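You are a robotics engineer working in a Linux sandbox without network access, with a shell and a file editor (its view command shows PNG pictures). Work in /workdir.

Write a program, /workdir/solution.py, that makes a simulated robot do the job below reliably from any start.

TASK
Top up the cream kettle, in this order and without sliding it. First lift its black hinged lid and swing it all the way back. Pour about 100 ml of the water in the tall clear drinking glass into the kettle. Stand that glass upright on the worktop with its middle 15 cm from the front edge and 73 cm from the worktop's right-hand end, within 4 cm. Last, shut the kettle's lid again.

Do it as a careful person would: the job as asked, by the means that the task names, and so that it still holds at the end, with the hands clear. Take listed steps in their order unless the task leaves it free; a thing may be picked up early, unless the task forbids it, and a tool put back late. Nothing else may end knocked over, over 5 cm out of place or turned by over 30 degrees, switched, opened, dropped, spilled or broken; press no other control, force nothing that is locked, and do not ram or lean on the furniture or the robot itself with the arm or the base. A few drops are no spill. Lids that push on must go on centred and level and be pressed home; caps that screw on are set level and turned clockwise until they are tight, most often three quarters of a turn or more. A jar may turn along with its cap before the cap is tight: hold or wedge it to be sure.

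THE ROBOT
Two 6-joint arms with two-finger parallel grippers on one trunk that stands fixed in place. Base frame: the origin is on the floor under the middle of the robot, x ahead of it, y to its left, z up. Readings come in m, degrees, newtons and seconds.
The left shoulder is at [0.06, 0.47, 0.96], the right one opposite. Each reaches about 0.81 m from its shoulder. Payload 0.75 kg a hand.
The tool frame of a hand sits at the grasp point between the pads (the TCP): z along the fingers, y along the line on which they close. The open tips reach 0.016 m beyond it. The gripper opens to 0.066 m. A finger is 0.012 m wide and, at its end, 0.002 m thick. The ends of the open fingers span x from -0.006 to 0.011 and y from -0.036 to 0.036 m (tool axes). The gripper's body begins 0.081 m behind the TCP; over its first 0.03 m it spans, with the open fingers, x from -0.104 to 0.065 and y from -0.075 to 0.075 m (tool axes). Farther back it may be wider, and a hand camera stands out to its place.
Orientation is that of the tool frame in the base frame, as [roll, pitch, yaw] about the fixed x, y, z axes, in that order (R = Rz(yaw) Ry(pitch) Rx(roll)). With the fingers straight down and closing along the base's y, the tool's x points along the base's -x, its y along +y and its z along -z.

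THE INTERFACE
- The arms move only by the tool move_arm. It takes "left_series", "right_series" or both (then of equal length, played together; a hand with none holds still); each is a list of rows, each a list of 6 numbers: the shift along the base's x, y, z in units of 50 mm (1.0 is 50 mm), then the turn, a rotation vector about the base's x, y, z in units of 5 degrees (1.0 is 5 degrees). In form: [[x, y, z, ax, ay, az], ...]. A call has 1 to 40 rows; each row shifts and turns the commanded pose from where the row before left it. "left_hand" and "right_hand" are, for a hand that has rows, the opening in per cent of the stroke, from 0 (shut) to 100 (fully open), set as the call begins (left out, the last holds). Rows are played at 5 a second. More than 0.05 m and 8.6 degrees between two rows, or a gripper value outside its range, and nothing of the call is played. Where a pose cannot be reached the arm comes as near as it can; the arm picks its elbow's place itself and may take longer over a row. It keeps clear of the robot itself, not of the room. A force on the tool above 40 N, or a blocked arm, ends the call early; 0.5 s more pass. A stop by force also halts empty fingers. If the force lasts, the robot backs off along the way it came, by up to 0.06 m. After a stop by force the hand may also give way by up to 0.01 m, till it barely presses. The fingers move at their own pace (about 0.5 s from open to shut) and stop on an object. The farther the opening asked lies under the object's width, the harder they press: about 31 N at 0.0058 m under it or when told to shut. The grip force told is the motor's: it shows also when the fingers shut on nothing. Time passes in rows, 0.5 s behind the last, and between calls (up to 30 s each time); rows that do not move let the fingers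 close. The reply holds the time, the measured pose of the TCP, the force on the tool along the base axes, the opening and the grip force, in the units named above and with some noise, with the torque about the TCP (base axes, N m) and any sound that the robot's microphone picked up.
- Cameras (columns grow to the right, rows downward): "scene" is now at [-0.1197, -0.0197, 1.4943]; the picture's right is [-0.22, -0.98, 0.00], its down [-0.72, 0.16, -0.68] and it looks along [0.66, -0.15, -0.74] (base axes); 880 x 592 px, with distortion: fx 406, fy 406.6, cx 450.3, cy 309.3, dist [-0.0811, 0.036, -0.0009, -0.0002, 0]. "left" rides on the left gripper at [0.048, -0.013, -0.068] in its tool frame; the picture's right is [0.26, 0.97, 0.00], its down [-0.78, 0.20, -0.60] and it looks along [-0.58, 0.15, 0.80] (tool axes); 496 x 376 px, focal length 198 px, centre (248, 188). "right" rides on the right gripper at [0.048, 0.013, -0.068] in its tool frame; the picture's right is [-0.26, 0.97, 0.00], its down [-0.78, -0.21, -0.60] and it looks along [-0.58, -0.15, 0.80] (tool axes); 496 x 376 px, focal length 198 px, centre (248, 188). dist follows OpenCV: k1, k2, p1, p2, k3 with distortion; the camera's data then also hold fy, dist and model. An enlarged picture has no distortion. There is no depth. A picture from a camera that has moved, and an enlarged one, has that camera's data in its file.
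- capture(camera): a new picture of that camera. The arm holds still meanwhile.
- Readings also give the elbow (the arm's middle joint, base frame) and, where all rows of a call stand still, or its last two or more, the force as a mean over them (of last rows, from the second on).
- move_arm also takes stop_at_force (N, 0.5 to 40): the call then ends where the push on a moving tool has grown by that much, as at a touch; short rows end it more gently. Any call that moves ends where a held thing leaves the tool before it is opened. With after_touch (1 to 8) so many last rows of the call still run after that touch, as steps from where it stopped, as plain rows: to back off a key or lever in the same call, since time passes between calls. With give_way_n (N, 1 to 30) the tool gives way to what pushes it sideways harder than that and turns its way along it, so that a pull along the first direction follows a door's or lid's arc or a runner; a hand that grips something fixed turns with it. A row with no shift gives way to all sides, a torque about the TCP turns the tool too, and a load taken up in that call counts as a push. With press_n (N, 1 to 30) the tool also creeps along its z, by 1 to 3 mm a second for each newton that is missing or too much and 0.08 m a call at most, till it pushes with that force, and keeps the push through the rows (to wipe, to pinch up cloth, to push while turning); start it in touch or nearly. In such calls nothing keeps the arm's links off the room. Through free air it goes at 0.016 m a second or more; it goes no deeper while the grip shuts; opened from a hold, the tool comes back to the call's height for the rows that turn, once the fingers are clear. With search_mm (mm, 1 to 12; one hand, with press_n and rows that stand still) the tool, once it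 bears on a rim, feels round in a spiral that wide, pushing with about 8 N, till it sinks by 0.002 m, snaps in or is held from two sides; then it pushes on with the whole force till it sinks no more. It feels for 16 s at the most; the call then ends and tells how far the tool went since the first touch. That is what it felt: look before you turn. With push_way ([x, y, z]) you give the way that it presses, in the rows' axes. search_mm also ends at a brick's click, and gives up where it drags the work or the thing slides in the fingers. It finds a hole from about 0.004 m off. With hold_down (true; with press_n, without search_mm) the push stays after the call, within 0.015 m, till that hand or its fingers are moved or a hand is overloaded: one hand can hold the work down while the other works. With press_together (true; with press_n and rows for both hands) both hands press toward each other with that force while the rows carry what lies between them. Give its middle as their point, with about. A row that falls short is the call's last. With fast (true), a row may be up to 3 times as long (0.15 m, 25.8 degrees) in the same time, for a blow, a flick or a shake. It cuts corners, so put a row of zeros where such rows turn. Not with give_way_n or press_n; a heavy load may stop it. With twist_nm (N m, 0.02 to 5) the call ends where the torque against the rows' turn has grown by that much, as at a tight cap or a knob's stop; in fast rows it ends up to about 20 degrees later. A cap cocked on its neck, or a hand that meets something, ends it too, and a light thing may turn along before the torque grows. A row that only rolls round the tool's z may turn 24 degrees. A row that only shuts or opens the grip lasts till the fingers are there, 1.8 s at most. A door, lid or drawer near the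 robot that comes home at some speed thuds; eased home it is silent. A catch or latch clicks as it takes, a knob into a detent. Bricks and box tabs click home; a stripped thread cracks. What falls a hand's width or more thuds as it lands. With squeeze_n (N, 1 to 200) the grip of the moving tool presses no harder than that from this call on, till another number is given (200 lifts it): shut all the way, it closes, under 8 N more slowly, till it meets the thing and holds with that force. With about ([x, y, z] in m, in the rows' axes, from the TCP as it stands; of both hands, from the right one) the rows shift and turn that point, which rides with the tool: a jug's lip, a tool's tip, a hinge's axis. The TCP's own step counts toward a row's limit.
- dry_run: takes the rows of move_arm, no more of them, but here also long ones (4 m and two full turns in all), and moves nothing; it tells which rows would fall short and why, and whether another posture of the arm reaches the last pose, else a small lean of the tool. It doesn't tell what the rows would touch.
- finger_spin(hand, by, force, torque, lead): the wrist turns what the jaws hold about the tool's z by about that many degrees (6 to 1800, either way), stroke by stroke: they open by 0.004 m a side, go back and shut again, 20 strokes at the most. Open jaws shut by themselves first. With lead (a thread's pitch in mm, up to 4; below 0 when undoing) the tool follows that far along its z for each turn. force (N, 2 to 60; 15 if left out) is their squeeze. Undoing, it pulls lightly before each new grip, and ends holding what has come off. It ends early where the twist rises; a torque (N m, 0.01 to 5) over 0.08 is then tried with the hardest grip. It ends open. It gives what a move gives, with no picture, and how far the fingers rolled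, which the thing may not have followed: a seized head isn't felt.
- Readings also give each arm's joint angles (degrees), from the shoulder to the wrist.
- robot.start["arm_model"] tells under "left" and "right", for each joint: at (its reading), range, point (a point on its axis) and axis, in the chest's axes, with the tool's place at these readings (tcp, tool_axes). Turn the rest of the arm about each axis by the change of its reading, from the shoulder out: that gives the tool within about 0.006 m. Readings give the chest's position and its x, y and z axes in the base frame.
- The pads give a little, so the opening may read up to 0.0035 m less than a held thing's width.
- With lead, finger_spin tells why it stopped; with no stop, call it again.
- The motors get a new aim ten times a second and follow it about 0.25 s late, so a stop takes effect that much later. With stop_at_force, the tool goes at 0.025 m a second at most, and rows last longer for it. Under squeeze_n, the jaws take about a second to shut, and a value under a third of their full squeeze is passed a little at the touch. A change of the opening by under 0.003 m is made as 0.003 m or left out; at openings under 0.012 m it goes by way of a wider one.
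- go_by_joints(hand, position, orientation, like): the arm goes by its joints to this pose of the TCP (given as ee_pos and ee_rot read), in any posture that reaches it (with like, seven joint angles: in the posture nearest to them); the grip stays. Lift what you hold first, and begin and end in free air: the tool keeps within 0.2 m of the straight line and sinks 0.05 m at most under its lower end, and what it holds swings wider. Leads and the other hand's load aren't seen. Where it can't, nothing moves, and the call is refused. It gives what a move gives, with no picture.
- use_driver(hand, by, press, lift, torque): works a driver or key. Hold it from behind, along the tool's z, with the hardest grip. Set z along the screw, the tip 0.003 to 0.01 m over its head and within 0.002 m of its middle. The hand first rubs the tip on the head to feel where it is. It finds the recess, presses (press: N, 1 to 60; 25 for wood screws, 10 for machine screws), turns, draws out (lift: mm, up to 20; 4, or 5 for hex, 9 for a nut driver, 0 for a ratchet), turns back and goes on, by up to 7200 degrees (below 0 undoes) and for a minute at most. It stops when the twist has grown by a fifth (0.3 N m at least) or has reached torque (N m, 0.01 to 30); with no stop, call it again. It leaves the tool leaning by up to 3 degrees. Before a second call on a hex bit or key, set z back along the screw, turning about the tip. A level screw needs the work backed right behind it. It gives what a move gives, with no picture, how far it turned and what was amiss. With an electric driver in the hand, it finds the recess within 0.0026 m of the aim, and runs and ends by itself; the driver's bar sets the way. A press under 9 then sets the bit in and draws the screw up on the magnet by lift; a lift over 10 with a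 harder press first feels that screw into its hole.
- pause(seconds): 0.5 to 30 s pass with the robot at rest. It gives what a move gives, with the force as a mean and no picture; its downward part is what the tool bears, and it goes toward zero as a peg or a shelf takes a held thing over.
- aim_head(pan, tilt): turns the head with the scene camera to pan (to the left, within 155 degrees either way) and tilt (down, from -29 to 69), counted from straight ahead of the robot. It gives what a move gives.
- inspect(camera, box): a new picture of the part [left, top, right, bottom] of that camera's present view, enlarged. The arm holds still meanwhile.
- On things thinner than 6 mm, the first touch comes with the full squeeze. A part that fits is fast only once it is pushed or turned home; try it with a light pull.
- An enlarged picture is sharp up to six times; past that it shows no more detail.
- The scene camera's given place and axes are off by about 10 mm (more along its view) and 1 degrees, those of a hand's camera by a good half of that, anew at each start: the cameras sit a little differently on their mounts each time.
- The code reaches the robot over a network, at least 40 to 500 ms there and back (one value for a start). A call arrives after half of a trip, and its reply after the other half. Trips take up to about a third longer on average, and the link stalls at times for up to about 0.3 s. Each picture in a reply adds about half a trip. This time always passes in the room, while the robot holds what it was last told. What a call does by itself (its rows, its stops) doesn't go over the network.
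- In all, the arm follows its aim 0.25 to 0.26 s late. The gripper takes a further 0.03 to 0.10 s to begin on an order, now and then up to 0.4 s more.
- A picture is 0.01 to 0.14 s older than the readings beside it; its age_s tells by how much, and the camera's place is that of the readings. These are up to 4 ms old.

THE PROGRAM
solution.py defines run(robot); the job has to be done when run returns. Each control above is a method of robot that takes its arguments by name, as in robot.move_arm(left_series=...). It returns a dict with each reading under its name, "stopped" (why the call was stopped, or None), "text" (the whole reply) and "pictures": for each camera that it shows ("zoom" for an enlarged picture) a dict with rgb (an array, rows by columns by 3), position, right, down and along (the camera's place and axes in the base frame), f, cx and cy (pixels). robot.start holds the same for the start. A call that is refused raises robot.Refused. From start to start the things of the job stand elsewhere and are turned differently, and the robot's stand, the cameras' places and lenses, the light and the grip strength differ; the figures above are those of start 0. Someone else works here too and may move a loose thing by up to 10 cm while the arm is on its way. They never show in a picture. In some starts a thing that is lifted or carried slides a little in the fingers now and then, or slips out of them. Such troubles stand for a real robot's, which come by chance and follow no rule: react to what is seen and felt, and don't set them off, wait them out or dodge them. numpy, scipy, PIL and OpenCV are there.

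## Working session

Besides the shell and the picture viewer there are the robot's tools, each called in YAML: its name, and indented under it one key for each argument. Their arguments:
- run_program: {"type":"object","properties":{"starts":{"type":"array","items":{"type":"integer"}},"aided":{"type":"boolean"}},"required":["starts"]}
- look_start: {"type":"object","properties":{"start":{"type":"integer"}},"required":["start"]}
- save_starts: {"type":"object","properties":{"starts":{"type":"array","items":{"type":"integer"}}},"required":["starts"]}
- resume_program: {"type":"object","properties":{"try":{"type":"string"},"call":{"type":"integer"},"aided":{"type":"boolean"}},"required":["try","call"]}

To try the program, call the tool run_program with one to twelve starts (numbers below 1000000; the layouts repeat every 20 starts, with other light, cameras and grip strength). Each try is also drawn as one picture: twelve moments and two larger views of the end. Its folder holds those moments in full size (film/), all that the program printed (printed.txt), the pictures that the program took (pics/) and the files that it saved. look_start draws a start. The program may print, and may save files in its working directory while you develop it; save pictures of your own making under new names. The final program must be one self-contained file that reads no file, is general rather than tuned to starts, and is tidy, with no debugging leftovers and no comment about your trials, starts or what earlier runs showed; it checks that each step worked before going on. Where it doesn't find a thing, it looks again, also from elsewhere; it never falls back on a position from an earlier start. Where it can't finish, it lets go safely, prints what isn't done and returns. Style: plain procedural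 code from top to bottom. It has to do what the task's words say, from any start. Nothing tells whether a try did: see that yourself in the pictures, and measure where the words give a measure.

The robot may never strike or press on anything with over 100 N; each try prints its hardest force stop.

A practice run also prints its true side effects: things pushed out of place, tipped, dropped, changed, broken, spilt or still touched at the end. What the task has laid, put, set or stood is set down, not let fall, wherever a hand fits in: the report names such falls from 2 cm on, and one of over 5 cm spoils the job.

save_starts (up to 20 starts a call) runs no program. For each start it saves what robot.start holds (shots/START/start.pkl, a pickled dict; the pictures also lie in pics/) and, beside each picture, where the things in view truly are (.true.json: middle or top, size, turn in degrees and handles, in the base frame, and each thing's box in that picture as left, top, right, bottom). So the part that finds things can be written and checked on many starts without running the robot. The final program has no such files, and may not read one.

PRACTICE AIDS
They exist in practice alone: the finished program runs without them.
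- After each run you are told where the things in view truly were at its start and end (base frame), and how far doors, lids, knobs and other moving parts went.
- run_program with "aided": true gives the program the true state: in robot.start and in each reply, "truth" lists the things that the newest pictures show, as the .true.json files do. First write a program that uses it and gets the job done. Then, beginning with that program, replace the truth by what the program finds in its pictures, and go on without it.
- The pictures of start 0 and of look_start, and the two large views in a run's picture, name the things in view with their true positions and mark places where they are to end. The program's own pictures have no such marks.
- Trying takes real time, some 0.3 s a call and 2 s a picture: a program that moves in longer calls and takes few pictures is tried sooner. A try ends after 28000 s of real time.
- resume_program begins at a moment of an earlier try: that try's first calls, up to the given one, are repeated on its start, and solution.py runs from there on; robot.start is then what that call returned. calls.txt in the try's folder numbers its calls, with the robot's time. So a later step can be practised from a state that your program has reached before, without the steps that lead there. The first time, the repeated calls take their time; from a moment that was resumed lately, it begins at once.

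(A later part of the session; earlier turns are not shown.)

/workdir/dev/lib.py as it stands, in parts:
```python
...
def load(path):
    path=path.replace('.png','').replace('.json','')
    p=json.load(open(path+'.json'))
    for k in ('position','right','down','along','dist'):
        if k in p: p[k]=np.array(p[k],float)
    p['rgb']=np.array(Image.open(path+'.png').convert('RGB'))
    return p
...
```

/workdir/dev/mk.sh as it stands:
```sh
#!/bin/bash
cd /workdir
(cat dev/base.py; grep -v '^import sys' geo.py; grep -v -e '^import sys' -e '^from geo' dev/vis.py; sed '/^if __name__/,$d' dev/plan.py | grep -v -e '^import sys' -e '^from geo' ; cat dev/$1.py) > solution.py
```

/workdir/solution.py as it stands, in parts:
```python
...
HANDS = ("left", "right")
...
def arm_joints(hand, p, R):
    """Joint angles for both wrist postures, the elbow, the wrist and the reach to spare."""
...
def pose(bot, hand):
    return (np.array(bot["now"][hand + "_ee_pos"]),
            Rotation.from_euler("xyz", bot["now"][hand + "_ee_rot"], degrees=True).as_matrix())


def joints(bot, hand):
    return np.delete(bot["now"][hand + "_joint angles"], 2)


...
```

View /workdir/runs/031_start133/film.png

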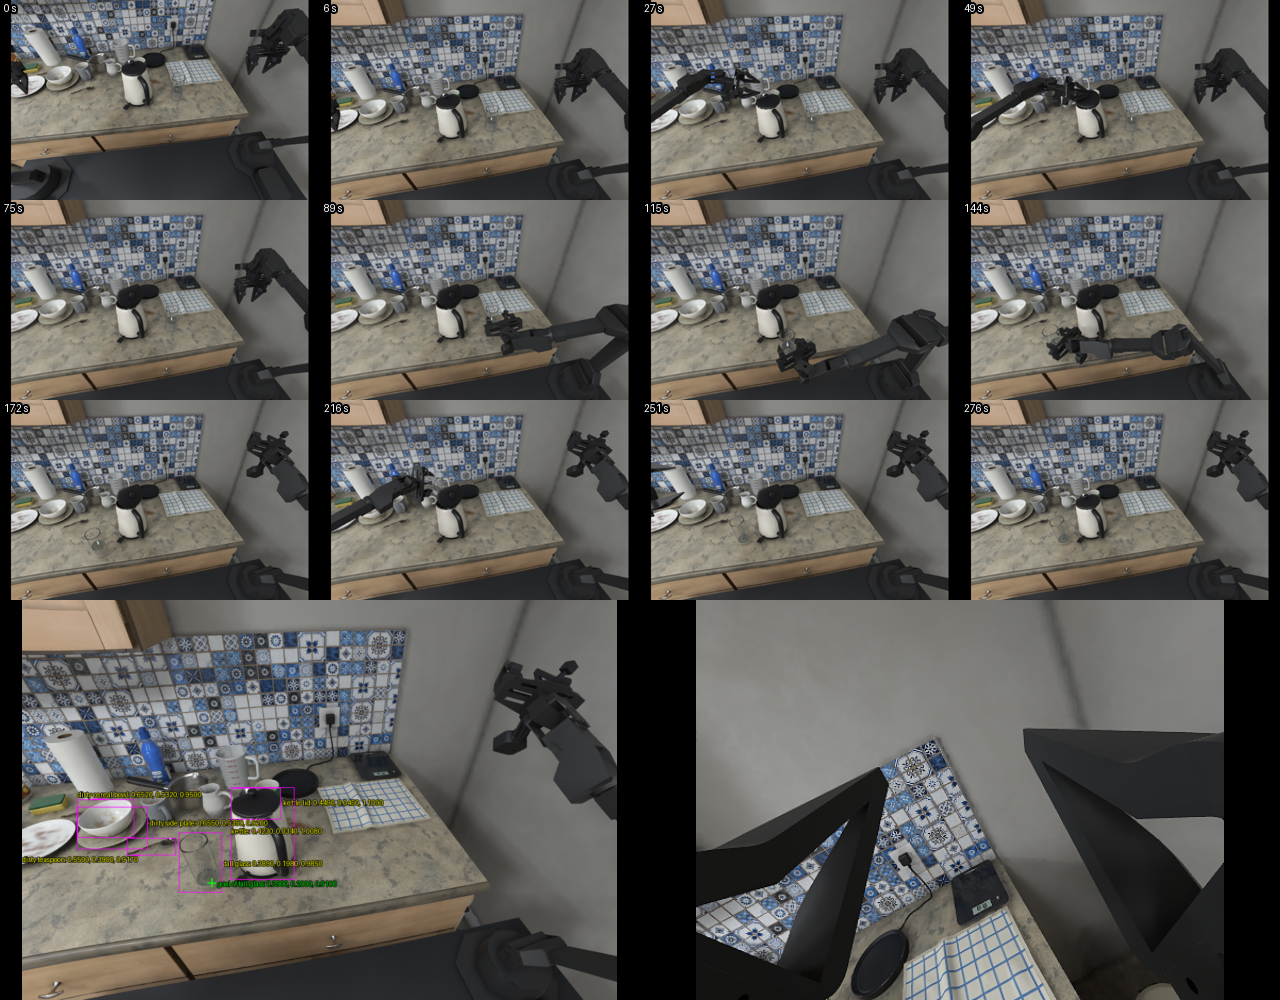

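View /workdir/runs/031_start133/film/07_144s.png

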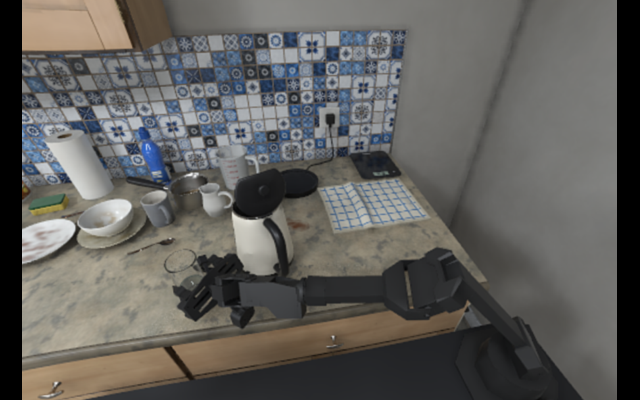

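```bash
cd /workdir; ls runs/031_start133/pics | head -100; cat runs/031_start135/printed.txt; cat src/b_plan.py; cat src/z_dbg.py src/mk.sh
```

```text
000_left.json
000_left.png
000_right.json
000_right.png
000_scene.json
000_scene.png
002_scene.json
002_scene.png
004_scene.json
004_scene.png
006_scene.json
006_scene.png
007_scene.json
007_scene.png
008_zoom.json
008_zoom.png
009_scene.json
009_scene.png
010_zoom.json
010_zoom.png
015_zoom.json
015_zoom.png
016_left.json
016_left.png
019_left.json
019_left.png
022_left.json
022_left.png
025_left.json
025_left.png
054_scene.json
054_scene.png
055_zoom.json
055_zoom.png
056_scene.json
056_scene.png
057_zoom.json
057_zoom.png
063_right.json
063_right.png
067_right.json
067_right.png
069_right.json
069_right.png
074_right.json
074_right.png
075_zoom.json
075_zoom.png
079_right.json
079_right.png
082_right.json
082_right.png
084_right.json
084_right.png
086_right.json
086_right.png
089_right.json
089_right.png
091_right.json
091_right.png
092_zoom.json
092_zoom.png
096_right.json
096_right.png
098_right.json
098_right.png
099_zoom.json
099_zoom.png
101_right.json
101_right.png
103_right.json
103_right.png
104_zoom.json
104_zoom.png
107_right.json
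107_right.png
109_right.json
109_right.png
110_zoom.json
110_zoom.png
112_right.json
112_right.png
115_right.json
115_right.png
116_zoom.json
116_zoom.png
118_right.json
118_right.png
120_right.json
120_right.png
121_zoom.json
121_zoom.png
123_right.json
123_right.png
126_right.json
126_right.png
127_zoom.json
127_zoom.png
128_zoom.json
128_zoom.png
Trying again: the left arm was stopped: stopped in row 5 (left hand): the force on the tool passed its limit at 40 N (the readings are from after the stop); the commanded pose is now the measured one.
Done: 115 ml poured.


# ---------------------------------------------------------------- planning

def best_of(ease_of, gap_of, bonus, need_gap, enough_ease=20):
    """Picks among candidate paths. ease_of is [posture, candidate]; gap_of(indices) gives the
    candidates' least gaps. Returns the score, the candidate and the wrist posture, or None."""
    hope = np.minimum(ease_of.max(0), enough_ease) + bonus
    order = np.argsort(-hope)[:np.isfinite(hope).sum()]
    best = None
    for part in np.array_split(order, len(order) // 60 + 1):
        if not len(part) or (best and best[0] >= hope[part[0]]):
            break
        gap = gap_of(part)
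        score = np.where(gap > 0, hope[part] - 30 * np.maximum(1 - gap / need_gap, 0), -np.inf)
        if np.isfinite(score.max()) and (not best or score.max() > best[0]):
            i = part[score.argmax()]
            best = (score.max(), i, ease_of[:, i].argmax())
    return best


def only(ease_of, posture):
    """Rules out the other wrist posture, unless posture is None."""
    if posture is not None:
        ease_of[1 - posture] = -np.inf
    return ease_of


def knob_path(room, options, angles):
    """Tool poses that ride on the knob. An option gives the fingers' azimuth and pitch with the
    lid shut, and how far toward their tips the knob lies."""
    K = turn(Z, room["yaw"])
    R = turn(K[:, 1], angles) @ tool_axes(options[..., 0], options[..., 1])[..., None, :, :]
    knob = room["kettle"] + (HINGE + turn(Y, angles) @ (KNOB - HINGE)) @ K.T
    return knob - R[..., 2] * options[..., 2, None, None], R


def aloof(p, R):
    """The same poses drawn back and up, from where the hand camera sees the kettle."""
    return p - R[..., 2] * 0.04 + Z * 0.025, R


def plan_opening(room, hand):
    """How this hand can take the knob and swing the lid: (score, option, posture) or None."""
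    options = grid(bearing(room["kettle"] - SHOULDER[hand]) + np.arange(-70, 71, 4.),
                   (10, 13, 16, 20, 24, 30, 36), (0.002, 0.008))
    angles = np.linspace(0, LID_OPEN, 8)
    p, R = knob_path(room, options, angles)
    above = aloof(p, R)[0]

    def gap_of(i):
        P, r = arm_balls(hand, p[i], R[i], hand_balls(0.021))
        K = in_kettle(room, P)
        d = np.minimum(to_body(K) - 0.004, to_lid(K, angles[:, None], False))
        return np.minimum(1000 * (np.minimum(d, to_room(room, P) - 0.02) - r).min((1, 2)),
                          gaps(room, hand, above[i], R[i], hand_balls(0.066)).min(1) - 14)

    best = best_of(ease(hand, np.concatenate([above[:, ::-1], p], 1), np.concatenate([R[:, ::-1], R], 1)), gap_of,
                   -0.3 * np.abs(options[:, 1] - 22) - 600 * options[:, 2], 4, 26)
    return best and (best[0], options[best[1]], best[2])


def sweep_path(room, options):
    """Tool poses that take the fingertips from behind the raised lid to above the kettle's middle.
    An option gives the fingers' azimuth and pitch, and how far to the side they pass."""
    way = grid(np.linspace(0.125, 0.015, 4), [0], [0.275]) + options[..., 2, None, None] * Y
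    p = room["kettle"] + way @ turn(Z, room["yaw"]).T
    return p, np.broadcast_to(tool_axes(options[..., 0], options[..., 1])[..., None, :, :], p.shape + (3,))


def plan_shutting(room, hand):
    """How this hand can tip the lid shut: (score, option, posture) or None."""
    options = grid(bearing(room["kettle"] - SHOULDER[hand]) + np.arange(-70, 71, 5.), np.arange(-14, 57, 7.),
                   np.linspace(-0.036, 0.036, 5))
    p, R = sweep_path(room, options)

    def gap_of(i):
        return np.minimum(gaps(room, hand, p[i, 0], R[i, 0], hand_balls(0)),
                          gaps({**room, "lid": 0}, hand, p[i], R[i], hand_balls(0)).min(1))

    best = best_of(ease(hand, p, R), gap_of, -0.05 * np.abs(options[:, 1] - 25) - 100 * np.abs(options[:, 2]), 28)
    return best and (best[0], options[best[1]], best[2])


def choose_hand(room, plan):
    """The hand for which this planner finds the better way, its option and its wrist's posture."""
    found = [(*best, hand) for hand in HANDS for best in [plan(room, hand)] if best]
    if not found:
        raise Trouble("neither hand can reach the lid")
    _, option, posture, hand = max(found, key=lambda way: way[0])
    return hand, option, posture


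def side_hold():
    """Pose of the glass in the tool frame when it is gripped from the side."""
    R = tool_axes(0, GRIP_PITCH)
    return -R.T @ Z * GRIP_HEIGHT, R.T


def carrying(hold, foot, axes):
    """The tool pose that puts the held glass's foot and axes here."""
    R = axes @ hold[1].T
    return foot - R @ hold[0], R


def pour_path(room, hold, option, tilts):
    """Tool poses that bring the lip over the kettle while tilting the glass. An option gives the
    fingers' azimuth, the side to which the foot swings, the tilt axis's skew, the lip's place over
    the mouth, and its shift from there when upright; both toward the foot, toward the arm and up."""
    option, tilts = np.asarray(option)[..., None, :], np.asarray(tilts)
    azimuth, side = option[..., 0], np.sign(option[..., 1])
    axis = turn(Z, azimuth + option[..., 2])[..., 0]
    foot_way = side[..., None] * np.cross(Z, axis)
    tip = turn(axis, side * tilts)
    shift = option[..., 3:6] + option[..., 6:9] * np.clip(1 - tilts[:, None] / 58, 0, 1) ** [2, 2, 1]
    lip = (room["kettle"] + Z * (RIM_Z + shift[..., 2:]) + foot_way * (STREAM_THROW + shift[..., :1])
           - axis * shift[..., 1:2])
    return carrying(hold, lip - apply(tip, Z * GLASS_H - foot_way * GLASS_R), tip @ turn(Z, azimuth))


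def plan_pour(room, grip, hold):
    """How the glass can be poured from with this grip: the score and the option for pour_path."""
    hand, way, posture = grip
    low = np.array([-10, -1, -25, -0.02, -0.02, 0.04, 0, 0, 0])
    high = np.array([70, 1, 25, 0.02, 0.02, 0.085, 0.14, 0.08, 0.14])
    found = (-np.inf, None, None)
    for stride in (1, 1, 0.2, 0.15, 0.1, 0.07):
        if stride == 1 or found[1] is None:
            drawn = DICE.uniform(low, high, (1500, 9))
        else:
            drawn = np.clip(found[2] + stride * (high - low) * DICE.normal(size=(500, 9)), low, high)
        options = np.c_[bearing(room["kettle"] - SHOULDER[hand]) + way * INWARD[hand] * drawn[:, 0], drawn[:, 1:]]
        p, R = pour_path(room, hold, options, [0, 10, 20, 30, 40, 50, 60, 72, 84])
        roll = arm_joints(hand, p[:, 0], R[:, 0])[0][posture, :, 3]
        margin = np.where(roll * way * (1 - 2 * posture) > 10, only(ease(hand, p, R), posture), -np.inf)
        bonus = (9 + 3 * way - 0.1 * np.abs(drawn[:, 2]) - (np.hypot(drawn[:, 3], drawn[:, 4]) / 0.012) ** 2
                 - 200 * drawn[:, 5] - drawn[:, 6:] @ [5, 5, 20])
        best = best_of(np.where(np.minimum(margin, 20) + bonus > found[0], margin, -np.inf),
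                       lambda i: gaps({**room, "glass": None}, hand, p[i], R[i], loaded_balls(hold)).min(1), bonus, 24)
        if best and best[0] > found[0]:
            found = best[0], options[best[1]], drawn[best[1]]
    return found[:2]


def side_path(foot, azimuth):
    """Poses from which the hand looks at an upright glass, far and near, the grip and the lift."""
    R = tool_axes(azimuth, GRIP_PITCH)[..., None, :, :]
    back, up = np.array([[0.08, 0.045, 0, 0], [0.085, 0.003, 0, LIFT]])[..., None]
    p = foot[..., None, :] + Z * (GRIP_HEIGHT + up) - turn(Z, azimuth)[..., None, :, 0] * back
    return p, np.broadcast_to(R, p.shape + (3,))


def side_access(room, hand, way, feet):
    """How easily the hand takes or leaves the glass at these places, and from which azimuths;
    both as [posture, place]."""
    offsets = np.arange(10, 81, 7.)
    azimuths = bearing(feet - SHOULDER[hand])[:, None] + way * INWARD[hand] * offsets
    p, R = side_path(feet[:, None], azimuths)
    margin = ease(hand, p, R)
    gap, easy = np.zeros(azimuths.shape), np.isfinite(margin.max(0))
    gap[easy] = gaps({**room, "glass": None}, hand, p[easy], R[easy], hand_balls(0.066)).min(1)
    bonus = -0.03 * np.abs(offsets - (35, 60, 15)[room["troubles"] % 3]) - (way < 0)
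    score = np.where(gap > 0, np.minimum(margin, 20) - 30 * np.maximum(1 - gap / 30, 0) + bonus, -np.inf)
    return score.max(-1), azimuths[np.arange(len(feet)), score.argmax(-1)]


def goal_of(room):
    return np.array([room["edge"] + GOAL_FROM_EDGE, room["end"] + GOAL_FROM_END, WORKTOP_Z])


def free_places(room):
    """Where the glass may stand for a while, in sight and apart from its goal, and how good each is."""
    feet = grid(room["edge"] + np.arange(0.055, 0.24, 0.02), room["end"] + np.arange(0.15, 0.9, 0.02), [WORKTOP_Z])
    K = in_kettle(room, feet[:, None] + Z * np.array([[0.02], [0.08], [0.15]]))
    to_kettle = np.minimum(to_body(K), to_lid(K, room["lid"])).min(1) - GLASS_R
    in_sight = sight_is_free(K[:, 0], in_kettle(room, room["eye"]), lambda Q: to_body(Q) - GLASS_R)
    worth = 20 - 400 * np.maximum(0.05 - to_kettle, 0) - 200 * np.maximum(room["edge"] + 0.08 - feet[:, 0], 0)
    keep = in_sight & (to_kettle > 0.025) & (np.linalg.norm(feet - goal_of(room), axis=1) > 0.07)
    return feet[keep], worth[keep]


def plan_carry(room, to_pour, grip=None):
    """The next leg of the glass's way, either to a hand that can pour or to the goal. The way may
    lead over free places, where one grip leaves the glass and another takes it.
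    Returns the grip and where that leaves the glass; None stands for pouring."""
    free, worth = free_places(room)
    feet, worth = np.vstack([free, goal_of(room), room["stood"]]), np.r_[worth, -np.inf, -np.inf]
    access = np.concatenate([side_access(room, hand, way, feet)[0] for hand, way, _ in GRIPS[::2]])
    access[:, :-2] = np.minimum(access[:, :-2], worth[:-2] + 0.1 * access[:, :-2])
    pouring = np.array([plan_pour(room, g, side_hold())[0] if to_pour else -np.inf for g in GRIPS])
    standing = np.full(len(feet), -np.inf)
    standing[-2] = -np.inf if to_pour else np.inf
    for _ in range(3):
        leaving = np.minimum(access, standing) - 3 * np.linalg.norm(feet - room["stood"], axis=1)
        holding = np.maximum(pouring, leaving.max(1))
        standing[:-2] = np.minimum(access, holding[:, None]).max(0)[:-2] - RELAY_COST
    taking = np.minimum(holding, access[:, -1] if grip is None else [np.inf if g == grip else -np.inf for g in GRIPS])
    k = taking.argmax()
    if not np.isfinite(taking[k]):
        raise Trouble("no hand can bring the glass where it has to go")
    dbg('carry plan', GRIPS[k], taking[k], 'pour', pouring[k], feet[leaving[k].argmax()], access[k, -1], access[k, leaving[k].argmax()])
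    return GRIPS[k], None if pouring[k] >= holding[k] else feet[leaving[k].argmax()]


def plan_route(room, hand, posture, start, end, balls, others=(), foot=None):
    """A smooth path between two poses that is easy for the arm and clear of the room. Its turns
    stray from the shortest only about the vertical, so a glass stays upright. Given the place of
    that glass's foot in the tool frame, the path keeps it low over the worktop where it can."""
    def paths(bends, steps):
        t = np.linspace(0, 1, steps)[:, None]
        stray = np.hstack([9 * t * (1 - t) ** 3, 15 * (t * (1 - t)) ** 2, 9 * t ** 3 * (1 - t)]) @ bends
        return (start[0] + t * (end[0] - start[0]) + stray[..., :3],
                turn(Z, stray[..., 3]) @ rotation(t * turn_between(start[1], end[1])) @ start[1])

    found, strides = (-np.inf, np.zeros((3, 4))), [0.08, 0.15, 0.3, 0.6, 1, 0.3]
    for _ in range(40):
        stride = strides.pop() if np.isfinite(found[0]) else np.linspace(0, 1.2, 300)[:, None, None]
        drawn = DICE.normal(size=(300, 3, 4)) * [0.07, 0.05, 0.07, 18] * (DICE.random((300, 1, 4)) < 0.6)
        bends = found[1] + stride * drawn
        p, R = paths(bends, 25)
        steps = np.linalg.norm(np.diff(p, axis=1), axis=-1)
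        wanted = np.full(p.shape[:2], 40.0)
        for terminus in (start, end):
            there = gaps(room, hand, *terminus, balls, others)
            wanted = np.minimum(wanted, there + 250 * np.linalg.norm(p - terminus[0], axis=-1))
        bonus = -15 * steps.sum(1) - 0.02 * np.abs(bends[:, :, 3]).sum(1)
        if foot is not None:
            feet = (p + R @ foot)[:, 1:]
            exposed = np.maximum(feet[..., 2] - WORKTOP_Z - LIFT, 2 * (room["edge"] + 0.04 - feet[..., 0]))
            bonus -= 30 * (steps * np.clip(exposed / 0.04, 0, 1)).sum(1)
        margin = only(ease(hand, p[:, 1:], R[:, 1:]), posture)
        best = best_of(np.where(np.minimum(margin, 20) + bonus > found[0], margin, -np.inf),
                       lambda i: (gaps(room, hand, p[i], R[i], balls, others) - wanted[i]).min(1) + 25, bonus, 25)
        if best and best[0] > found[0]:
            found = best[0], bends[best[1]]
        if not strides:
            return paths(found[1], 60)
    raise Trouble(f"the {hand} arm has no clear way")


def folded(q):
    """The joints with the arm folded up out of the way and the wrist left as it is."""
    return np.r_[5, -40, 110, q[3:]]


def held_at_tilt(degrees):
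    """Millilitres that stay in the glass at this tilt."""
    across = np.linspace(-1, 1, 201) * BORE_R
    depth = np.clip(GLASS_H - FLOOR_H - (BORE_R - across) * np.tan(np.radians(degrees))[..., None], 0, None)
    return 1e6 * (depth * 2 * np.sqrt(BORE_R ** 2 - across ** 2)).sum(-1) * BORE_R / 100


def tilt_that_leaves(millilitres):
    tilts = np.linspace(88, 0, 177)
    return np.interp(millilitres, held_at_tilt(tilts), tilts)


def volume_at(depth):
    """Millilitres in the upright glass when the water lies this far below the rim."""
    return 1e6 * np.pi * BORE_R ** 2 * (GLASS_H - FLOOR_H - depth)


def depth_of(millilitres):
    return GLASS_H - FLOOR_H - millilitres / (1e6 * np.pi * BORE_R ** 2)


_n=[0]; _calls=[0]; _log=[]
_call=call
def call(bot,name,**a):
    _calls[0]+=1; r=_call(bot,name,**a)
    if r.get('stopped'): dbg('STOPPED',name,r['stopped'])
    return r
def dbg(*a,pic=None):
    np.set_printoptions(suppress=True,precision=4,linewidth=200)
    t=' '.join((str(round(float(v),3)) if isinstance(v,(float,np.floating)) else str(v)) for v in a).replace('np.float64','').replace('array','')
    if pic:
        _n[0]+=1; cam,shape,x=pic; im=np.clip(255*(cam['rgb']/255)**0.75,0,255).astype(np.uint8)
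        if shape:
            P,uv,n,shows,line=outline(cam,shape,x)
            for u in uv[shows]:
                if np.all(np.abs(u)<5000): cv2.circle(im,tuple(int(v) for v in np.round(u*16)),int(im.shape[1]/32),(0,255,0),-1,cv2.LINE_AA,4)
        cv2.imwrite(f'd{_n[0]:02d}_{a[0].replace(" ","_")}.jpg',im[...,::-1]); t=f'd{_n[0]:02d} '+t
        import pickle; pickle.dump(({k:(np.uint8(v) if k=='rgb' else v) for k,v in cam.items() if k!='shades'},x,_calls[0]),open(f'd{_n[0]:02d}.pkl','wb'))
    with open('log.txt','a') as f: f.write(f'[{_calls[0]}] {t}\n')
def dbg_move(bot,hand,p0,R0,p,R):
    k=posture_of(bot,hand); q0,q1,q=(arm_joints(hand,*x)[0][k] for x in ((p0,R0),(p,R),pose(bot,hand)))
    with open('moves.txt','a') as f: f.write(f"[{_calls[0]}] {hand} d {np.linalg.norm(p-p0)*1000:.0f} err {((pose(bot,hand)[0]-p)*1000).round(1)} q {q.round()[:3]} dq {(q1-q0).round(1)} qerr {(q-q1).round(2)} F {np.linalg.norm(bot['now'][hand+'_ft_force']):.0f} spare {arm_joints(hand,p,R)[3]*1000:.0f}\n")
#!/bin/bash
cd /workdir/src && cat [a-z]_*.py > ../solution.py && python3 -m py_compile ../solution.py
```

```bash
cd /workdir
cat > dev/x_stop.py <<'EOF'

_call2=call
def call(bot,name,**a):
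    r=_call2(bot,name,**a)
    if r.get('stopped'):
        for h in HANDS:
            if h+'_series' in a:
                p,R=pose(bot,h); q,elbow,wrist,spare=arm_joints(h,p,R)
                dbg('  at stop',h,'F',bot['now'][h+'_ft_force'],'T',bot['now'][h+'_ft_torque'],'p',p,'spare',spare*1000,'q',joints(bot,h),'rows',np.round(np.array(a[h+'_series'])[:6]*[50,50,50,5,5,5],1).tolist())
    return r
EOF
bash src/mk.sh; cat dev/x_stop.py >> solution.py; python3 -m py_compile solution.py; tail -5 solution.py
```

```text
        for h in HANDS:
            if h+'_series' in a:
                p,R=pose(bot,h); q,elbow,wrist,spare=arm_joints(h,p,R)
                dbg('  at stop',h,'F',bot['now'][h+'_ft_force'],'T',bot['now'][h+'_ft_torque'],'p',p,'spare',spare*1000,'q',joints(bot,h),'rows',np.round(np.array(a[h+'_series'])[:6]*[50,50,50,5,5,5],1).tolist())
    return r
```

run_program:
  starts: [133,135]

```text
start 133: the program ran to its end; ended at 250 s after 134 calls; force stops 0; side effects: none; picture: runs/032_start133/film.png
truly, at the start (base frame, m): kettle lid middle [0.451, 0.044, 1.109], turned to -0.0 degrees (shut 0.0, open 82.0); tall glass middle [0.413, -0.167, 0.985], turned 175.0 degrees; kettle middle [0.425, 0.033, 1.008], turned -156.0 degrees; deep worktop top [0.62, 0.17, 0.91], turned -90.0 degrees; dirty teaspoon middle [0.55, 0.39, 0.917], turned -78.0 degrees; dirty cereal bowl middle [0.652, 0.532, 0.95], turned -90.0 degrees; kettle switch middle [0.364, 0.112, 0.932], turned to -0.0 degrees (shut 0.0, open 14.0); dirty side plate middle [0.655, 0.535, 0.92], turned -50.0 degrees; dirty mug middle [0.665, 0.375, 0.957], turned -140.0 degrees; cutlery drawer middle [0.443, 0.584, 0.748], slid to 0.0 (shut 0.0,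 open 0.4); dish towel middle [0.645, -0.322, 0.914], its own corners [[0.511, -0.16, 0.913], [0.521, -0.494, 0.913], [0.779, -0.483, 0.913], [0.767, -0.149, 0.914]], 99% lying open
truly, at the end (base frame, m): kettle lid middle [0.448, 0.045, 1.109], turned to -0.0 degrees (shut 0.0, open 82.0); tall glass middle [0.389, 0.196, 0.985], turned -128.0 degrees; kettle middle [0.422, 0.034, 1.008], turned -157.0 degrees; deep worktop top [0.62, 0.17, 0.91], turned -90.0 degrees; dirty cereal bowl middle [0.652, 0.532, 0.95], turned -90.0 degrees; dirty teaspoon middle [0.55, 0.39, 0.917], turned -78.0 degrees; dirty side plate middle [0.655, 0.535, 0.92], turned -50.0 degrees
truly, parts that move: kettle lid turns from 0 (shut) to 82 (open) degrees: -0 at the start, -0 to 82 on the way, -0 at the end; kettle switch turns from 0 (shut) to 14 (open) degrees: -0 at the start, -0 to -0 on the way, 0 at the end; cutlery drawer slides from 0 (shut) to 400 (open) mm: 0 at the start, 0 to 0 on the way, 0 at the end; tea drawer slides from 0 (shut) to 400 (open) mm: 0 at the start, 0 to 0 on the way, 0 at the end
Done: 115 ml poured.

start 135: the program ran to its end; ended at 253 s after 140 calls; force stops 0; side effects: none; picture: runs/032_start135/film.png
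truly, at the start (base frame, m): kettle lid middle [0.529, -0.014, 1.109], turned to -0.0 degrees (shut 0.0, open 82.0); tall glass middle [0.431, -0.24, 0.985], turned -126.0 degrees; kettle middle [0.522, 0.013, 1.008], turned 104.0 degrees; deep worktop top [0.72, 0.17, 0.91], turned -90.0 degrees; dirty teaspoon middle [0.65, 0.39, 0.917], turned -78.0 degrees
truly, at the end (base frame, m): kettle lid middle [0.533, -0.013, 1.109], turned to -0.0 degrees (shut 0.0, open 82.0); tall glass middle [0.493, 0.201, 0.985], turned -71.0 degrees; kettle middle [0.526, 0.014, 1.008], turned 105.0 degrees; deep worktop top [0.72, 0.17, 0.91], turned -90.0 degrees
truly, parts that move: kettle lid turns from 0 (shut) to 82 (open) degrees: -0 at the start, -0 to 81.8 on the way, -0 at the end; kettle switch turns from 0 (shut) to 14 (open) degrees: -0 at the start, -0 to -0 on the way, 0 at the end; tea drawer slides from 0 (shut) to 400 (open) mm: 0 at the start, 0 to 0 on the way, 0 at the end
Done: 114 ml poured.
```

```bash
cd /workdir; cat > solution.py <<'EOF'
def run(robot):
    s = robot.start
    print(s["text"][:1800])
    for t in s.get("truth", []):
        if "glass" in str(t)[:80]: print(t)
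    r = robot.capture(camera="scene")
    for t in r.get("truth", []):
        if "glass" in str(t)[:80] or "kettle" in str(t)[:80]: print(t)
    raise SystemError
EOF
cat runs/031_start135/calls.txt | awk '{printf "%s:%s:%s ", $1,$2,substr($4,1,4)}'; echo; grep -h "spare" runs/032_start133/moves.txt | cut -c1-200 | sed -n 25,60p
```

```text
1:1.4:aim_ 2:1.6:capt 3:3.3:aim_ 4:3.5:capt 5:4.9:aim_ 6:5.1:capt 7:5.7:capt 8:6.0:insp 9:7.3:capt 10:7.9:insp 11:9.5:move 12:12.7:go_b 13:18.7:move 14:18.9:insp 15:19.2:capt 16:24.0:move 17:24.2:capt 18:28.9:move 19:29.1:capt 20:33.9:move 21:34.0:capt 22:39.0:move 23:40.2:move 24:42.1:move 25:43.4:move 26:44.8:move 27:46.3:move 28:47.8:move 29:49.7:move 30:51.5:move 31:53.4:move 32:55.3:move 33:57.1:move 34:59.0:move 35:60.8:move 36:62.7:move 37:64.5:move 38:66.4:move 39:68.3:move 40:74.4:move 41:74.6:capt 42:74.9:insp 43:76.3:capt 44:76.8:insp 45:80.6:move 46:82.9:go_b 47:86.3:move 48:86.4:capt 49:90.6:move 50:90.8:capt 51:92.4:move 52:92.5:capt 53:94.9:move 54:96.5:move 55:96.7:capt 56:97.1:insp 57:99.3:move 58:102.4:move 59:102.6:capt 60:104.7:move 61:104.8:capt 62:107.1:move 63:107.3:capt 64:108.6:insp 65:108.8:insp 66:113.3:move 67:119.2:move 68:121.8:paus 69:126.7:move 70:126.9:capt 71:130.5:move 72:130.7:capt 73:134.5:move 74:134.7:capt 75:138.0:move 76:138.1:capt 77:138.5:insp 78:140.1:move 79:141.3:move 80:141.5:insp 81:143.5:move 82:146.2:move 83:148.7:move 84:151.3:move 85:155.9:move 86:156.1:capt 87:156.4:insp 88:157.6:capt 89:158.2:insp 90:160.0:move 91:162.6:go_b 92:168.9:move 93:169.1:capt 94:173.6:move 95:174.8:move 96:175.0:capt 97:176.6:move 98:177.9:move 99:178.0:capt 100:180.3:move 101:181.6:move 102:183.5:move 103:183.6:capt 104:184.0:insp 105:186.2:move 106:189.2:move 107:189.4:capt 108:192.1:move 109:192.2:capt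 110:192.6:insp 111:194.2:move 112:195.4:move 113:195.6:insp 114:198.7:move 115:201.3:move 116:203.0:move 117:205.6:move 118:212.6:move 119:212.8:capt 120:213.1:insp 121:214.3:capt 122:214.9:insp 123:216.8:move 124:223.3:move 125:223.5:capt 126:228.3:move 127:229.6:move 128:229.8:capt 129:231.3:move 130:231.5:capt 131:233.8:move 132:235.5:move 133:235.7:capt 134:236.0:insp 135:238.2:move 136:241.7:move 137:241.9:capt 138:244.7:move 139:244.9:capt 140:247.8:move 141:247.9:capt 142:249.4:move 143:249.6:capt 144:249.9:insp 145:251.5:move 146:251.7:insp 147:253.8:move 148:256.3:move 149:257.8:move 150:260.4:move 151:266.4:move 152:266.6:capt 153:266.9:insp 154:268.2:capt 155:268.7:insp 156:270.7:move 157:276.5:move 158:276.7:insp 159:281.9:move 160:287.5:move 161:287.7:capt 162:288.0:insp 163:289.3:capt 164:289.9:insp 
[53] right d 47 err [-0.8  0.4 -1. ] q [ 59.   7. 122.] dq [-7.3  4.3 -4.  -5.7 -5.6  1.8] qerr [ 0.27  0.26 -0.15  0.39  0.51  0.  ] F 13 spare 261
[57] right d 30 err [-0.7 -1.5 -9.9] q [ 59.   4. 120.] dq [ 0.  -3.5 -2.3  4.6 -0.3 -7.4] qerr [-0.15  0.63  0.6   0.32 -0.45  0.09] F 15 spare 250
[58] right d 109 err [ 0.4 -0.4  5.8] q [ 76.   3. 118.] dq [17.  -1.5 -1.9  8.1 10.1 -3.1] qerr [ 0.14 -0.21 -0.53 -0.01  0.9  -0.2 ] F 10 spare 245
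[60] right d 130 err [ 0.9 -0.   1.6] q [ 89.  10. 109.] dq [13.3  7.9 -8.8  0.8 -0.2 -1.3] qerr [-0.19 -0.36  0.39 -0.67 -0.53  0.28] F 10 spare 206
[62] right d 28 err [ 0.  -0.9 -2.1] q [ 91.  12. 108.] dq [ 2.   1.3 -1.2 -0.9 -2.2 -0.5] qerr [ 0.03  0.15  0.1   0.2   0.18 -0.01] F 16 spare 203
[64] right d 51 err [ 0.2  1.  -1.6] q [ 87.  13. 106.] dq [ -3.7   1.   -1.9  -9.1 -16.9  -1.1] qerr [-0.1   0.22 -0.24  0.45 -0.27  0.31] F 17 spare 196
[66] right d 85 err [-0.8  0.6 -1.9] q [79. 23. 90.] dq [ -8.   10.1 -15.9   0.2 -13.3  -9.1] qerr [-0.07  0.07  0.23 -0.69 -0.53  0.86] F 20 spare 137
[68] right d 105 err [1.  0.3 0.6] q [74. 42. 57.] dq [ -5.5  19.1 -32.8  29.7  -5.4 -35.7] qerr [-0.04  0.17 -0.42  0.38  0.23 -0.36] F 26 spare 48
[71] right d 17 err [-0.1  1.9 -3.5] q [74. 43. 59.] dq [ 0.1 -0.6  2.8  0.4 -0.4  0.5] qerr [ 0.12  0.68 -0.68  0.08  0.32  0.07] F 20 spare 53
[73] right d 9 err [ 0.4 -1.1 -2.4] q [74. 43. 61.] dq [-0.1  0.1  1.6 -3.1 -0.9  3.2] qerr [-0.05 -0.03  0.35 -0.08 -0.02  0.09] F 10 spare 55
[76] right d 61 err [0.5 2.1 3.8] q [76. 31. 81.] dq [  2.6 -12.   19.5 -19.4   1.   21.7] qerr [ 0.02  0.13 -0.99  2.15  0.1  -2.02] F 21 spare 111
[77] right d 773 err [19.2 -2.  14. ] q [  4. -36. 105.] dq [-71.1 -70.7  29.1  -0.2  -0.    0.2] qerr [-1.37  4.28 -5.05  2.72 -1.22 -2.82] F 13 spare 211
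[84] left d 212 err [-3.   1.2 -1.3] q [  1. -21. 133.] dq [-3.4 18.7 21.6  0.7 -0.1 -0.4] qerr [-0.23 -0.92  1.02  0.14 -0.38 -0.25] F 6 spare 305
[86] left d 81 err [ 0.3 -0.2  1. ] q [  8.  -9. 139.] dq [  6.4  12.6   6.3  10.9  -8.5 -21.5] qerr [-0.04  0.14 -0.37 -0.31  0.36  0.5 ] F 7 spare 339
[88] left d 6 err [-0.4 -1.1  0.2] q [  8.  -8. 139.] dq [ 0.   0.4  0.4 -0.  -0.7 -0.7] qerr [ 0.15  0.12  0.24  0.71  0.11 -0.89] F 6 spare 339
[90] left d 42 err [ 0.2  0.7 -0.3] q [ 17.  -6. 137.] dq [ 9.4  2.3 -2.2  5.8 -7.4  0.1] qerr [-0.11 -0.08 -0.05 -0.36 -0.09  0.28] F 11 spare 330
[94] left d 30 err [-1.6  0.8 -6.1] q [ 17. -10. 134.] dq [ 0.  -4.2 -2.8 -3.9  0.2  7.9] qerr [ 0.01  0.4   0.34 -0.67 -0.13 -0.11] F 15 spare 316
[95] left d 114 err [ 1.5  1.6 -3.3] q [ 13.   1. 120.] dq [ -4.2  10.  -15.1   1.6  -6.9   6.2] qerr [-0.16  0.26  0.21  0.15 -0.35 -0.52] F 14 spare 250
[97] left d 37 err [-0.4 -0.5  0.4] q [ 13.   1. 113.] dq [ 0.5  0.5 -6.8 -3.7 -0.7  7.8] qerr [ 0.13 -0.12  0.03 -0.07 -0.17 -0.23] F 15 spare 223
[99] left d 109 err [ 2.2 -1.4 -0.5] q [14.  8. 86.] dq [  0.5   6.  -26.3 -13.6   5.6  24. ] qerr [ 0.11  0.56 -0.72 -0.22  0.08  0.29] F 20 spare 126
[103] left d 73 err [  2.2  -2.9 -10.3] q [36.  8. 78.] dq [ 22.8  -0.7  -6.4 -65.8 -25.6   6.4] qerr [-0.67  1.42 -1.06  3.76  1.88 -3.59] F 12 spare 104
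[104] left d 31 err [ 0.9 -1.5  0.7] q [42.  6. 79.] dq [  6.3  -2.4   1.  -29.   -2.7  11.9] qerr [-0.57  0.19 -0.43  3.39 -0.36 -3.88] F 21 spare 104
[107] left d 87 err [0.9 6.5 8.1] q [14.  6. 84.] dq [-28.6   1.2   6.1  87.5  27.7  -9.9] qerr [ 0.13 -1.46 -1.05 -4.68 -1.41  5.85] F 16 spare 122
[109] left d 109 err [-3.8  0.4 -1.4] q [ 14.   3. 109.] dq [  0.   -2.2  23.3  15.   -3.9 -26. ] qerr [ 0.18 -0.73  1.16  0.31 -0.53  0.05] F 9 spare 201
[111] left d 75 err [-1.8  0.5  6.2] q [ 13.  -3. 124.] dq [ -0.2  -4.7  15.2   7.    4.3 -15.1] qerr [-0.13 -0.8  -0.17 -0.37  0.43  0.26] F 17 spare 269
[114] left d 23 err [-2.3  0.6  1.8] q [ 14.  -1. 126.] dq [ 0.7  2.5  2.3  3.7 -0.6 -5. ] qerr [-0.06 -0.52  0.33 -0.09  0.2  -0.14] F 3 spare 278
[116] left d 16 err [-1.  -0.5  0.4] q [ 14.   2. 127.] dq [ 0.1  2.3  0.9  2.2  0.1 -3.2] qerr [ 0.08 -0.07  0.1   0.08  0.12  0.28] F 5 spare 284
[119] left d 61 err [1.8 0.8 7.6] q [  3.  -3. 132.] dq [-11.   -5.1   4.   -7.8   8.3   1.4] qerr [-0.16 -0.89 -0.3   0.38 -0.02  0.1 ] F 14 spare 306
[120] left d 355 err [ 8.9 -1.   4.2] q [  5. -38. 108.] dq [  1.6 -37.1 -21.6  -0.1   0.   -0. ] qerr [ 0.07  1.87 -1.87 -0.16 -0.04  0.08] F 8 spare 211
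[127] left d 564 err [-3.1 -1.6 -2.2] q [72.  8. 76.] dq [ 66.2  47.2 -34.   -0.4  -0.3  -0.3] qerr [ 0.58  0.11  0.33 -0.88  0.19  1.38] F 12 spare 94
[129] left d 114 err [ 0.3 -0.5 -0.7] q [56. 10. 74.] dq [-16.2   1.4  -2.3  14.6  -9.7 -18.6] qerr [-0.07  0.14 -0.18  0.45  0.07 -0.46] F 16 spare 89
[130] left d 485 err [ 4.6 -0.4 -0.2] q [  5. -39. 110.] dq [-50.5 -49.7  36.1  -0.   -0.1  -0. ] qerr [-0.1   0.82 -0.42  0.08 -0.35  0.08] F 7 spare 211
```

resume_program:
  try: "031_start133"
  call: 81
  aided: true

```text
start 133: the program crashed; ended at 134 s after 1 calls; force stops 2, the hardest at 40 N; side effects: shelf highball glass is still touched; shelf highball glass does not stay where it was left; picture: runs/033_start133/film.png
truly, at the start (base frame, m): kettle lid middle [0.451, 0.044, 1.109], turned to -0.0 degrees (shut 0.0, open 82.0); tall glass middle [0.413, -0.167, 0.985], turned 175.0 degrees; kettle middle [0.425, 0.033, 1.008], turned -156.0 degrees; deep worktop top [0.62, 0.17, 0.91], turned -90.0 degrees; dirty teaspoon middle [0.55, 0.39, 0.917], turned -78.0 degrees; dirty cereal bowl middle [0.652, 0.532, 0.95], turned -90.0 degrees; kettle switch middle [0.364, 0.112, 0.932], turned to -0.0 degrees (shut 0.0, open 14.0); dirty side plate middle [0.655, 0.535, 0.92], turned -50.0 degrees; dirty mug middle [0.665, 0.375, 0.957], turned -140.0 degrees; cutlery drawer middle [0.443, 0.584, 0.748], slid to 0.0 (shut 0.0, open 0.4); dish towel middle [0.645, -0.322, 0.914], its own corners [[0.511, -0.16, 0.913], [0.521, -0.494, 0.913], [0.779, -0.483, 0.913], [0.767, -0.149, 0.914]], 99% lying open
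truly, at the end (base frame, m): kettle lid middle [0.404, 0.025, 1.166], turned to 82.0 degrees (shut 0.0, open 82.0); tall glass middle [0.319, 0.204, 0.991], turned -137.0 degrees; kettle middle [0.423, 0.034, 1.008], turned -156.0 degrees; deep worktop top [0.62, 0.17, 0.91], turned -90.0 degrees; kettle switch middle [0.362, 0.113, 0.932], turned to 0.0 degrees (shut 0.0, open 14.0); dirty teaspoon middle [0.55, 0.39, 0.917], turned -78.0 degrees; milk jug middle [0.685, 0.195, 0.96], turned -110.0 degrees; dirty mug middle [0.665, 0.375, 0.957], turned -140.0 degrees; tea drawer middle [0.44, -0.111, 0.747], slid to 0.0 (shut 0.0, open 0.4); dirty cereal bowl middle [0.652, 0.532, 0.95], turned -90.0 degrees
truly, parts that move: kettle lid turns from 0 (shut) to 82 (open) degrees: -0 at the start, -0 to 82 on the way, 82 at the end; kettle switch turns from 0 (shut) to 14 (open) degrees: -0 at the start, -0 to -0 on the way, 0 at the end; cutlery drawer slides from 0 (shut) to 400 (open) mm: 0 at the start, 0 to 0 on the way, 0 at the end; tea drawer slides from 0 (shut) to 400 (open) mm: 0 at the start, 0 to 0 on the way, 0 at the end
clock: 133.3
left_ee_pos: [0.4012, 0.4867, 1.3102]
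left_ee_rot: [-97.9, -5.6, -83.3]
left_ft_force: [0.1, -1.7, -0.1]
left_ft_torque: [0.04, -0.08, 0.01]
left_gripper_width: 0.066
left_grasp_force: 0.0
left_joint angles: [1.4, -37.8, 0.0, 107.6, -15.0, 29.0, 109.8]
left_elbow: [-0.0768, 0.473, 1.233]
right_ee_pos: [0.3301, 0.1989, 0.9977]
right_ee_rot: [-178.5, -68.2, 50.2]
right_ft_force: [1.4, 2.7, 0.3]
right_ft_torque: [0.08, 0.08, 0.16]
right_gripper_width: 0.0592
right_grasp_force: 24.7
right_joint angles: [73.5, 44.3, 0.0, 57.5, -61.4, 23.0, -111.7]
right_elbow: [0.132, -0.2282, 1.1332]
right joints allow a turn about the tool's z of: [290.0, -60.0]
chest position: [-0.0002, -0.0001, 0.9601]
chest axes: [[1.0, 0.0, 0.0], [0.0, 1.0, 0.0], [0.0, 0.0, 1.0]]
head pan, tilt: [-9.9, 37.9]
stops so far: 2, the hardest at 40 N
stopped in row 3 (right hand): the force on the tool passed its limit at 40 N (the readings are from after the stop); the commanded pose is now the measured one
{'name': 'tall glass', 'centre': [0.319, 0.204, 0.991], 'size': [0.064, 0.062, 0.15], 'yaw': -137.0, 'tilt': 1, 'foot_top_z': [0.916, 1.066]}
{'name': 'kettle lid', 'centre': [0.404, 0.025, 1.166], 'handles': [[0.384, 0.017, 1.186]], 'moves': 'turns', 'axis': [0.4, -0.92, 0.0], 'pivot': [0.396, 0.022, 1.109], 'now': 82.0, 'shut_open': [0.0, 82.0]}
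{'name': 'tall glass', 'centre': [0.319, 0.204, 0.991], 'size': [0.064, 0.062, 0.15], 'yaw': -137.0, 'tilt': 1, 'foot_top_z': [0.916, 1.066]}
{'name': 'kettle', 'centre': [0.423, 0.034, 1.008], 'size': [0.219, 0.156, 0.196], 'yaw': -156.0, 'tilt': 0, 'foot_top_z': [0.91, 1.106], 'handles': [[0.338, -0.004, 1.023]]}
{'name': 'kettle switch', 'centre': [0.362, 0.113, 0.932], 'handles': [[0.358, 0.116, 0.936]], 'moves': 'turns', 'axis': [-0.59, -0.81, 0.0], 'pivot': [0.394, 0.09, 0.932], 'now': 0.0, 'shut_open': [0.0, 14.0]}
Traceback (most recent call last):
  File "solution.py", line 9, in run
    raise SystemError
SystemError
```

resume_program:
  try: "031_start133"
  call: 80
  aided: true

```text
start 133: the program crashed; ended at 132 s after 1 calls; force stops 1, the hardest at 40 N; side effects: shelf highball glass is still touched; picture: runs/034_start133/film.png
truly, at the start (base frame, m): kettle lid middle [0.451, 0.044, 1.109], turned to -0.0 degrees (shut 0.0, open 82.0); tall glass middle [0.413, -0.167, 0.985], turned 175.0 degrees; kettle middle [0.425, 0.033, 1.008], turned -156.0 degrees; deep worktop top [0.62, 0.17, 0.91], turned -90.0 degrees; dirty teaspoon middle [0.55, 0.39, 0.917], turned -78.0 degrees; dirty cereal bowl middle [0.652, 0.532, 0.95], turned -90.0 degrees; kettle switch middle [0.364, 0.112, 0.932], turned to -0.0 degrees (shut 0.0, open 14.0); dirty side plate middle [0.655, 0.535, 0.92], turned -50.0 degrees; dirty mug middle [0.665, 0.375, 0.957], turned -140.0 degrees; cutlery drawer middle [0.443, 0.584, 0.748], slid to 0.0 (shut 0.0, open 0.4); dish towel middle [0.645, -0.322, 0.914], its own corners [[0.511, -0.16, 0.913], [0.521, -0.494, 0.913], [0.779, -0.483, 0.913], [0.767, -0.149, 0.914]], 99% lying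 open
truly, at the end (base frame, m): kettle lid middle [0.404, 0.025, 1.166], turned to 82.0 degrees (shut 0.0, open 82.0); tall glass middle [0.319, 0.206, 0.998], turned -137.0 degrees; kettle middle [0.423, 0.034, 1.008], turned -156.0 degrees; deep worktop top [0.62, 0.17, 0.91], turned -90.0 degrees; kettle switch middle [0.362, 0.113, 0.932], turned to 0.0 degrees (shut 0.0, open 14.0); dirty teaspoon middle [0.55, 0.39, 0.917], turned -78.0 degrees; milk jug middle [0.685, 0.195, 0.96], turned -110.0 degrees; dirty mug middle [0.665, 0.375, 0.957], turned -140.0 degrees; tea drawer middle [0.44, -0.111, 0.747], slid to 0.0 (shut 0.0, open 0.4); dirty cereal bowl middle [0.652, 0.532, 0.95], turned -90.0 degrees
truly, parts that move: kettle lid turns from 0 (shut) to 82 (open) degrees: -0 at the start, -0 to 82 on the way, 82 at the end; kettle switch turns from 0 (shut) to 14 (open) degrees: -0 at the start, -0 to -0 on the way, 0 at the end; cutlery drawer slides from 0 (shut) to 400 (open) mm: 0 at the start, 0 to 0 on the way, 0 at the end; tea drawer slides from 0 (shut) to 400 (open) mm: 0 at the start, 0 to 0 on the way, 0 at the end
3.51 times; it has an f, cx and cy of its own
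{'name': 'tall glass', 'centre': [0.319, 0.206, 0.997], 'size': [0.064, 0.062, 0.15], 'yaw': -137.0, 'tilt': 0, 'foot_top_z': [0.922, 1.073]}
{'name': 'kettle lid', 'centre': [0.404, 0.025, 1.166], 'handles': [[0.384, 0.017, 1.186]], 'moves': 'turns', 'axis': [0.4, -0.92, 0.0], 'pivot': [0.396, 0.022, 1.109], 'now': 82.0, 'shut_open': [0.0, 82.0]}
{'name': 'tall glass', 'centre': [0.319, 0.206, 0.998], 'size': [0.064, 0.062, 0.15], 'yaw': -137.0, 'tilt': 0, 'foot_top_z': [0.922, 1.073]}
{'name': 'kettle', 'centre': [0.423, 0.034, 1.008], 'size': [0.219, 0.156, 0.196], 'yaw': -156.0, 'tilt': 0, 'foot_top_z': [0.91, 1.106], 'handles': [[0.338, -0.004, 1.023]]}
{'name': 'kettle switch', 'centre': [0.362, 0.113, 0.932], 'handles': [[0.358, 0.116, 0.936]], 'moves': 'turns', 'axis': [-0.59, -0.81, 0.0], 'pivot': [0.394, 0.09, 0.932], 'now': 0.0, 'shut_open': [0.0, 14.0]}
Traceback (most recent call last):
  File "solution.py", line 9, in run
    raise SystemError
SystemError
```

```bash
cd /workdir; cat > dev/p2.py <<'EOF'
import json,glob,sys,numpy as np
np.set_printoptions(suppress=True,precision=4)
for f in sorted(glob.glob(sys.argv[1]+'/pics/*_'+sys.argv[2]+'.json')):
    d=json.load(open(f)); print(f[-14:],np.array(d['position']),np.array(d['along']))
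EOF
python3 dev/p2.py runs/031_start133 right; cat runs/031_start133/pics/096_right.json
```

```text
000_right.json [ 0.2538 -0.4579  1.2268] [ 0.572  -0.154  -0.8057]
063_right.json [ 0.2803 -0.186   1.1503] [ 0.5498  0.1792 -0.8158]
067_right.json [ 0.3249 -0.1973  1.0697] [ 0.5532  0.183  -0.8126]
069_right.json [ 0.3261 -0.1967  1.0698] [ 0.5555  0.1831 -0.8111]
074_right.json [ 0.3728 -0.1952  1.0642] [ 0.5575  0.1891 -0.8084]
079_right.json [ 0.2825 -0.142   1.1081] [ 0.5385  0.2299 -0.8106]
082_right.json [ 0.2076 -0.059   1.0983] [ 0.4668  0.3415 -0.8157]
084_right.json [ 0.1891 -0.0367  1.0916] [ 0.4305  0.3868 -0.8155]
086_right.json [0.1958 0.0058 1.0932] [ 0.3019  0.4989 -0.8123]
089_right.json [0.2482 0.0719 1.0943] [ 0.2504  0.5324 -0.8086]
091_right.json [0.3112 0.1594 1.0896] [ 0.2218  0.5417 -0.8108]
096_right.json [0.3112 0.1553 1.0621] [ 0.2005  0.5126 -0.8349]
098_right.json [0.3118 0.1571 1.0732] [ 0.2029  0.5144 -0.8332]
101_right.json [0.3126 0.1546 1.0674] [ 0.2061  0.5144 -0.8325]
103_right.json [0.3107 0.1573 1.0735] [ 0.1938  0.4976 -0.8455]
107_right.json [0.3114 0.1555 1.0671] [ 0.1905  0.4988 -0.8456]
109_right.json [0.3102 0.158  1.0772] [ 0.1901  0.5071 -0.8406]
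112_right.json [0.31   0.1553 1.0653] [ 0.1897  0.501  -0.8445]
115_right.json [0.3107 0.158  1.08  ] [ 0.1955  0.5074 -0.8392]
118_right.json [0.3103 0.1546 1.0655] [ 0.1957  0.4919 -0.8484]
120_right.json [0.3111 0.1573 1.081 ] [ 0.1927  0.515  -0.8353]
123_right.json [0.31   0.1544 1.068 ] [ 0.1958  0.512  -0.8363]
126_right.json [0.3115 0.1565 1.0785] [ 0.1936  0.5037 -0.8419]
{"position": [0.3112, 0.1553, 1.0621], "right": [0.7073, -0.6654, -0.2386], "down": [-0.6778, -0.5427, -0.4959], "along": [0.2005, 0.5126, -0.8349], "f": 197.8, "cx": 248.0, "cy": 188.0, "age_s": 0.032}
```

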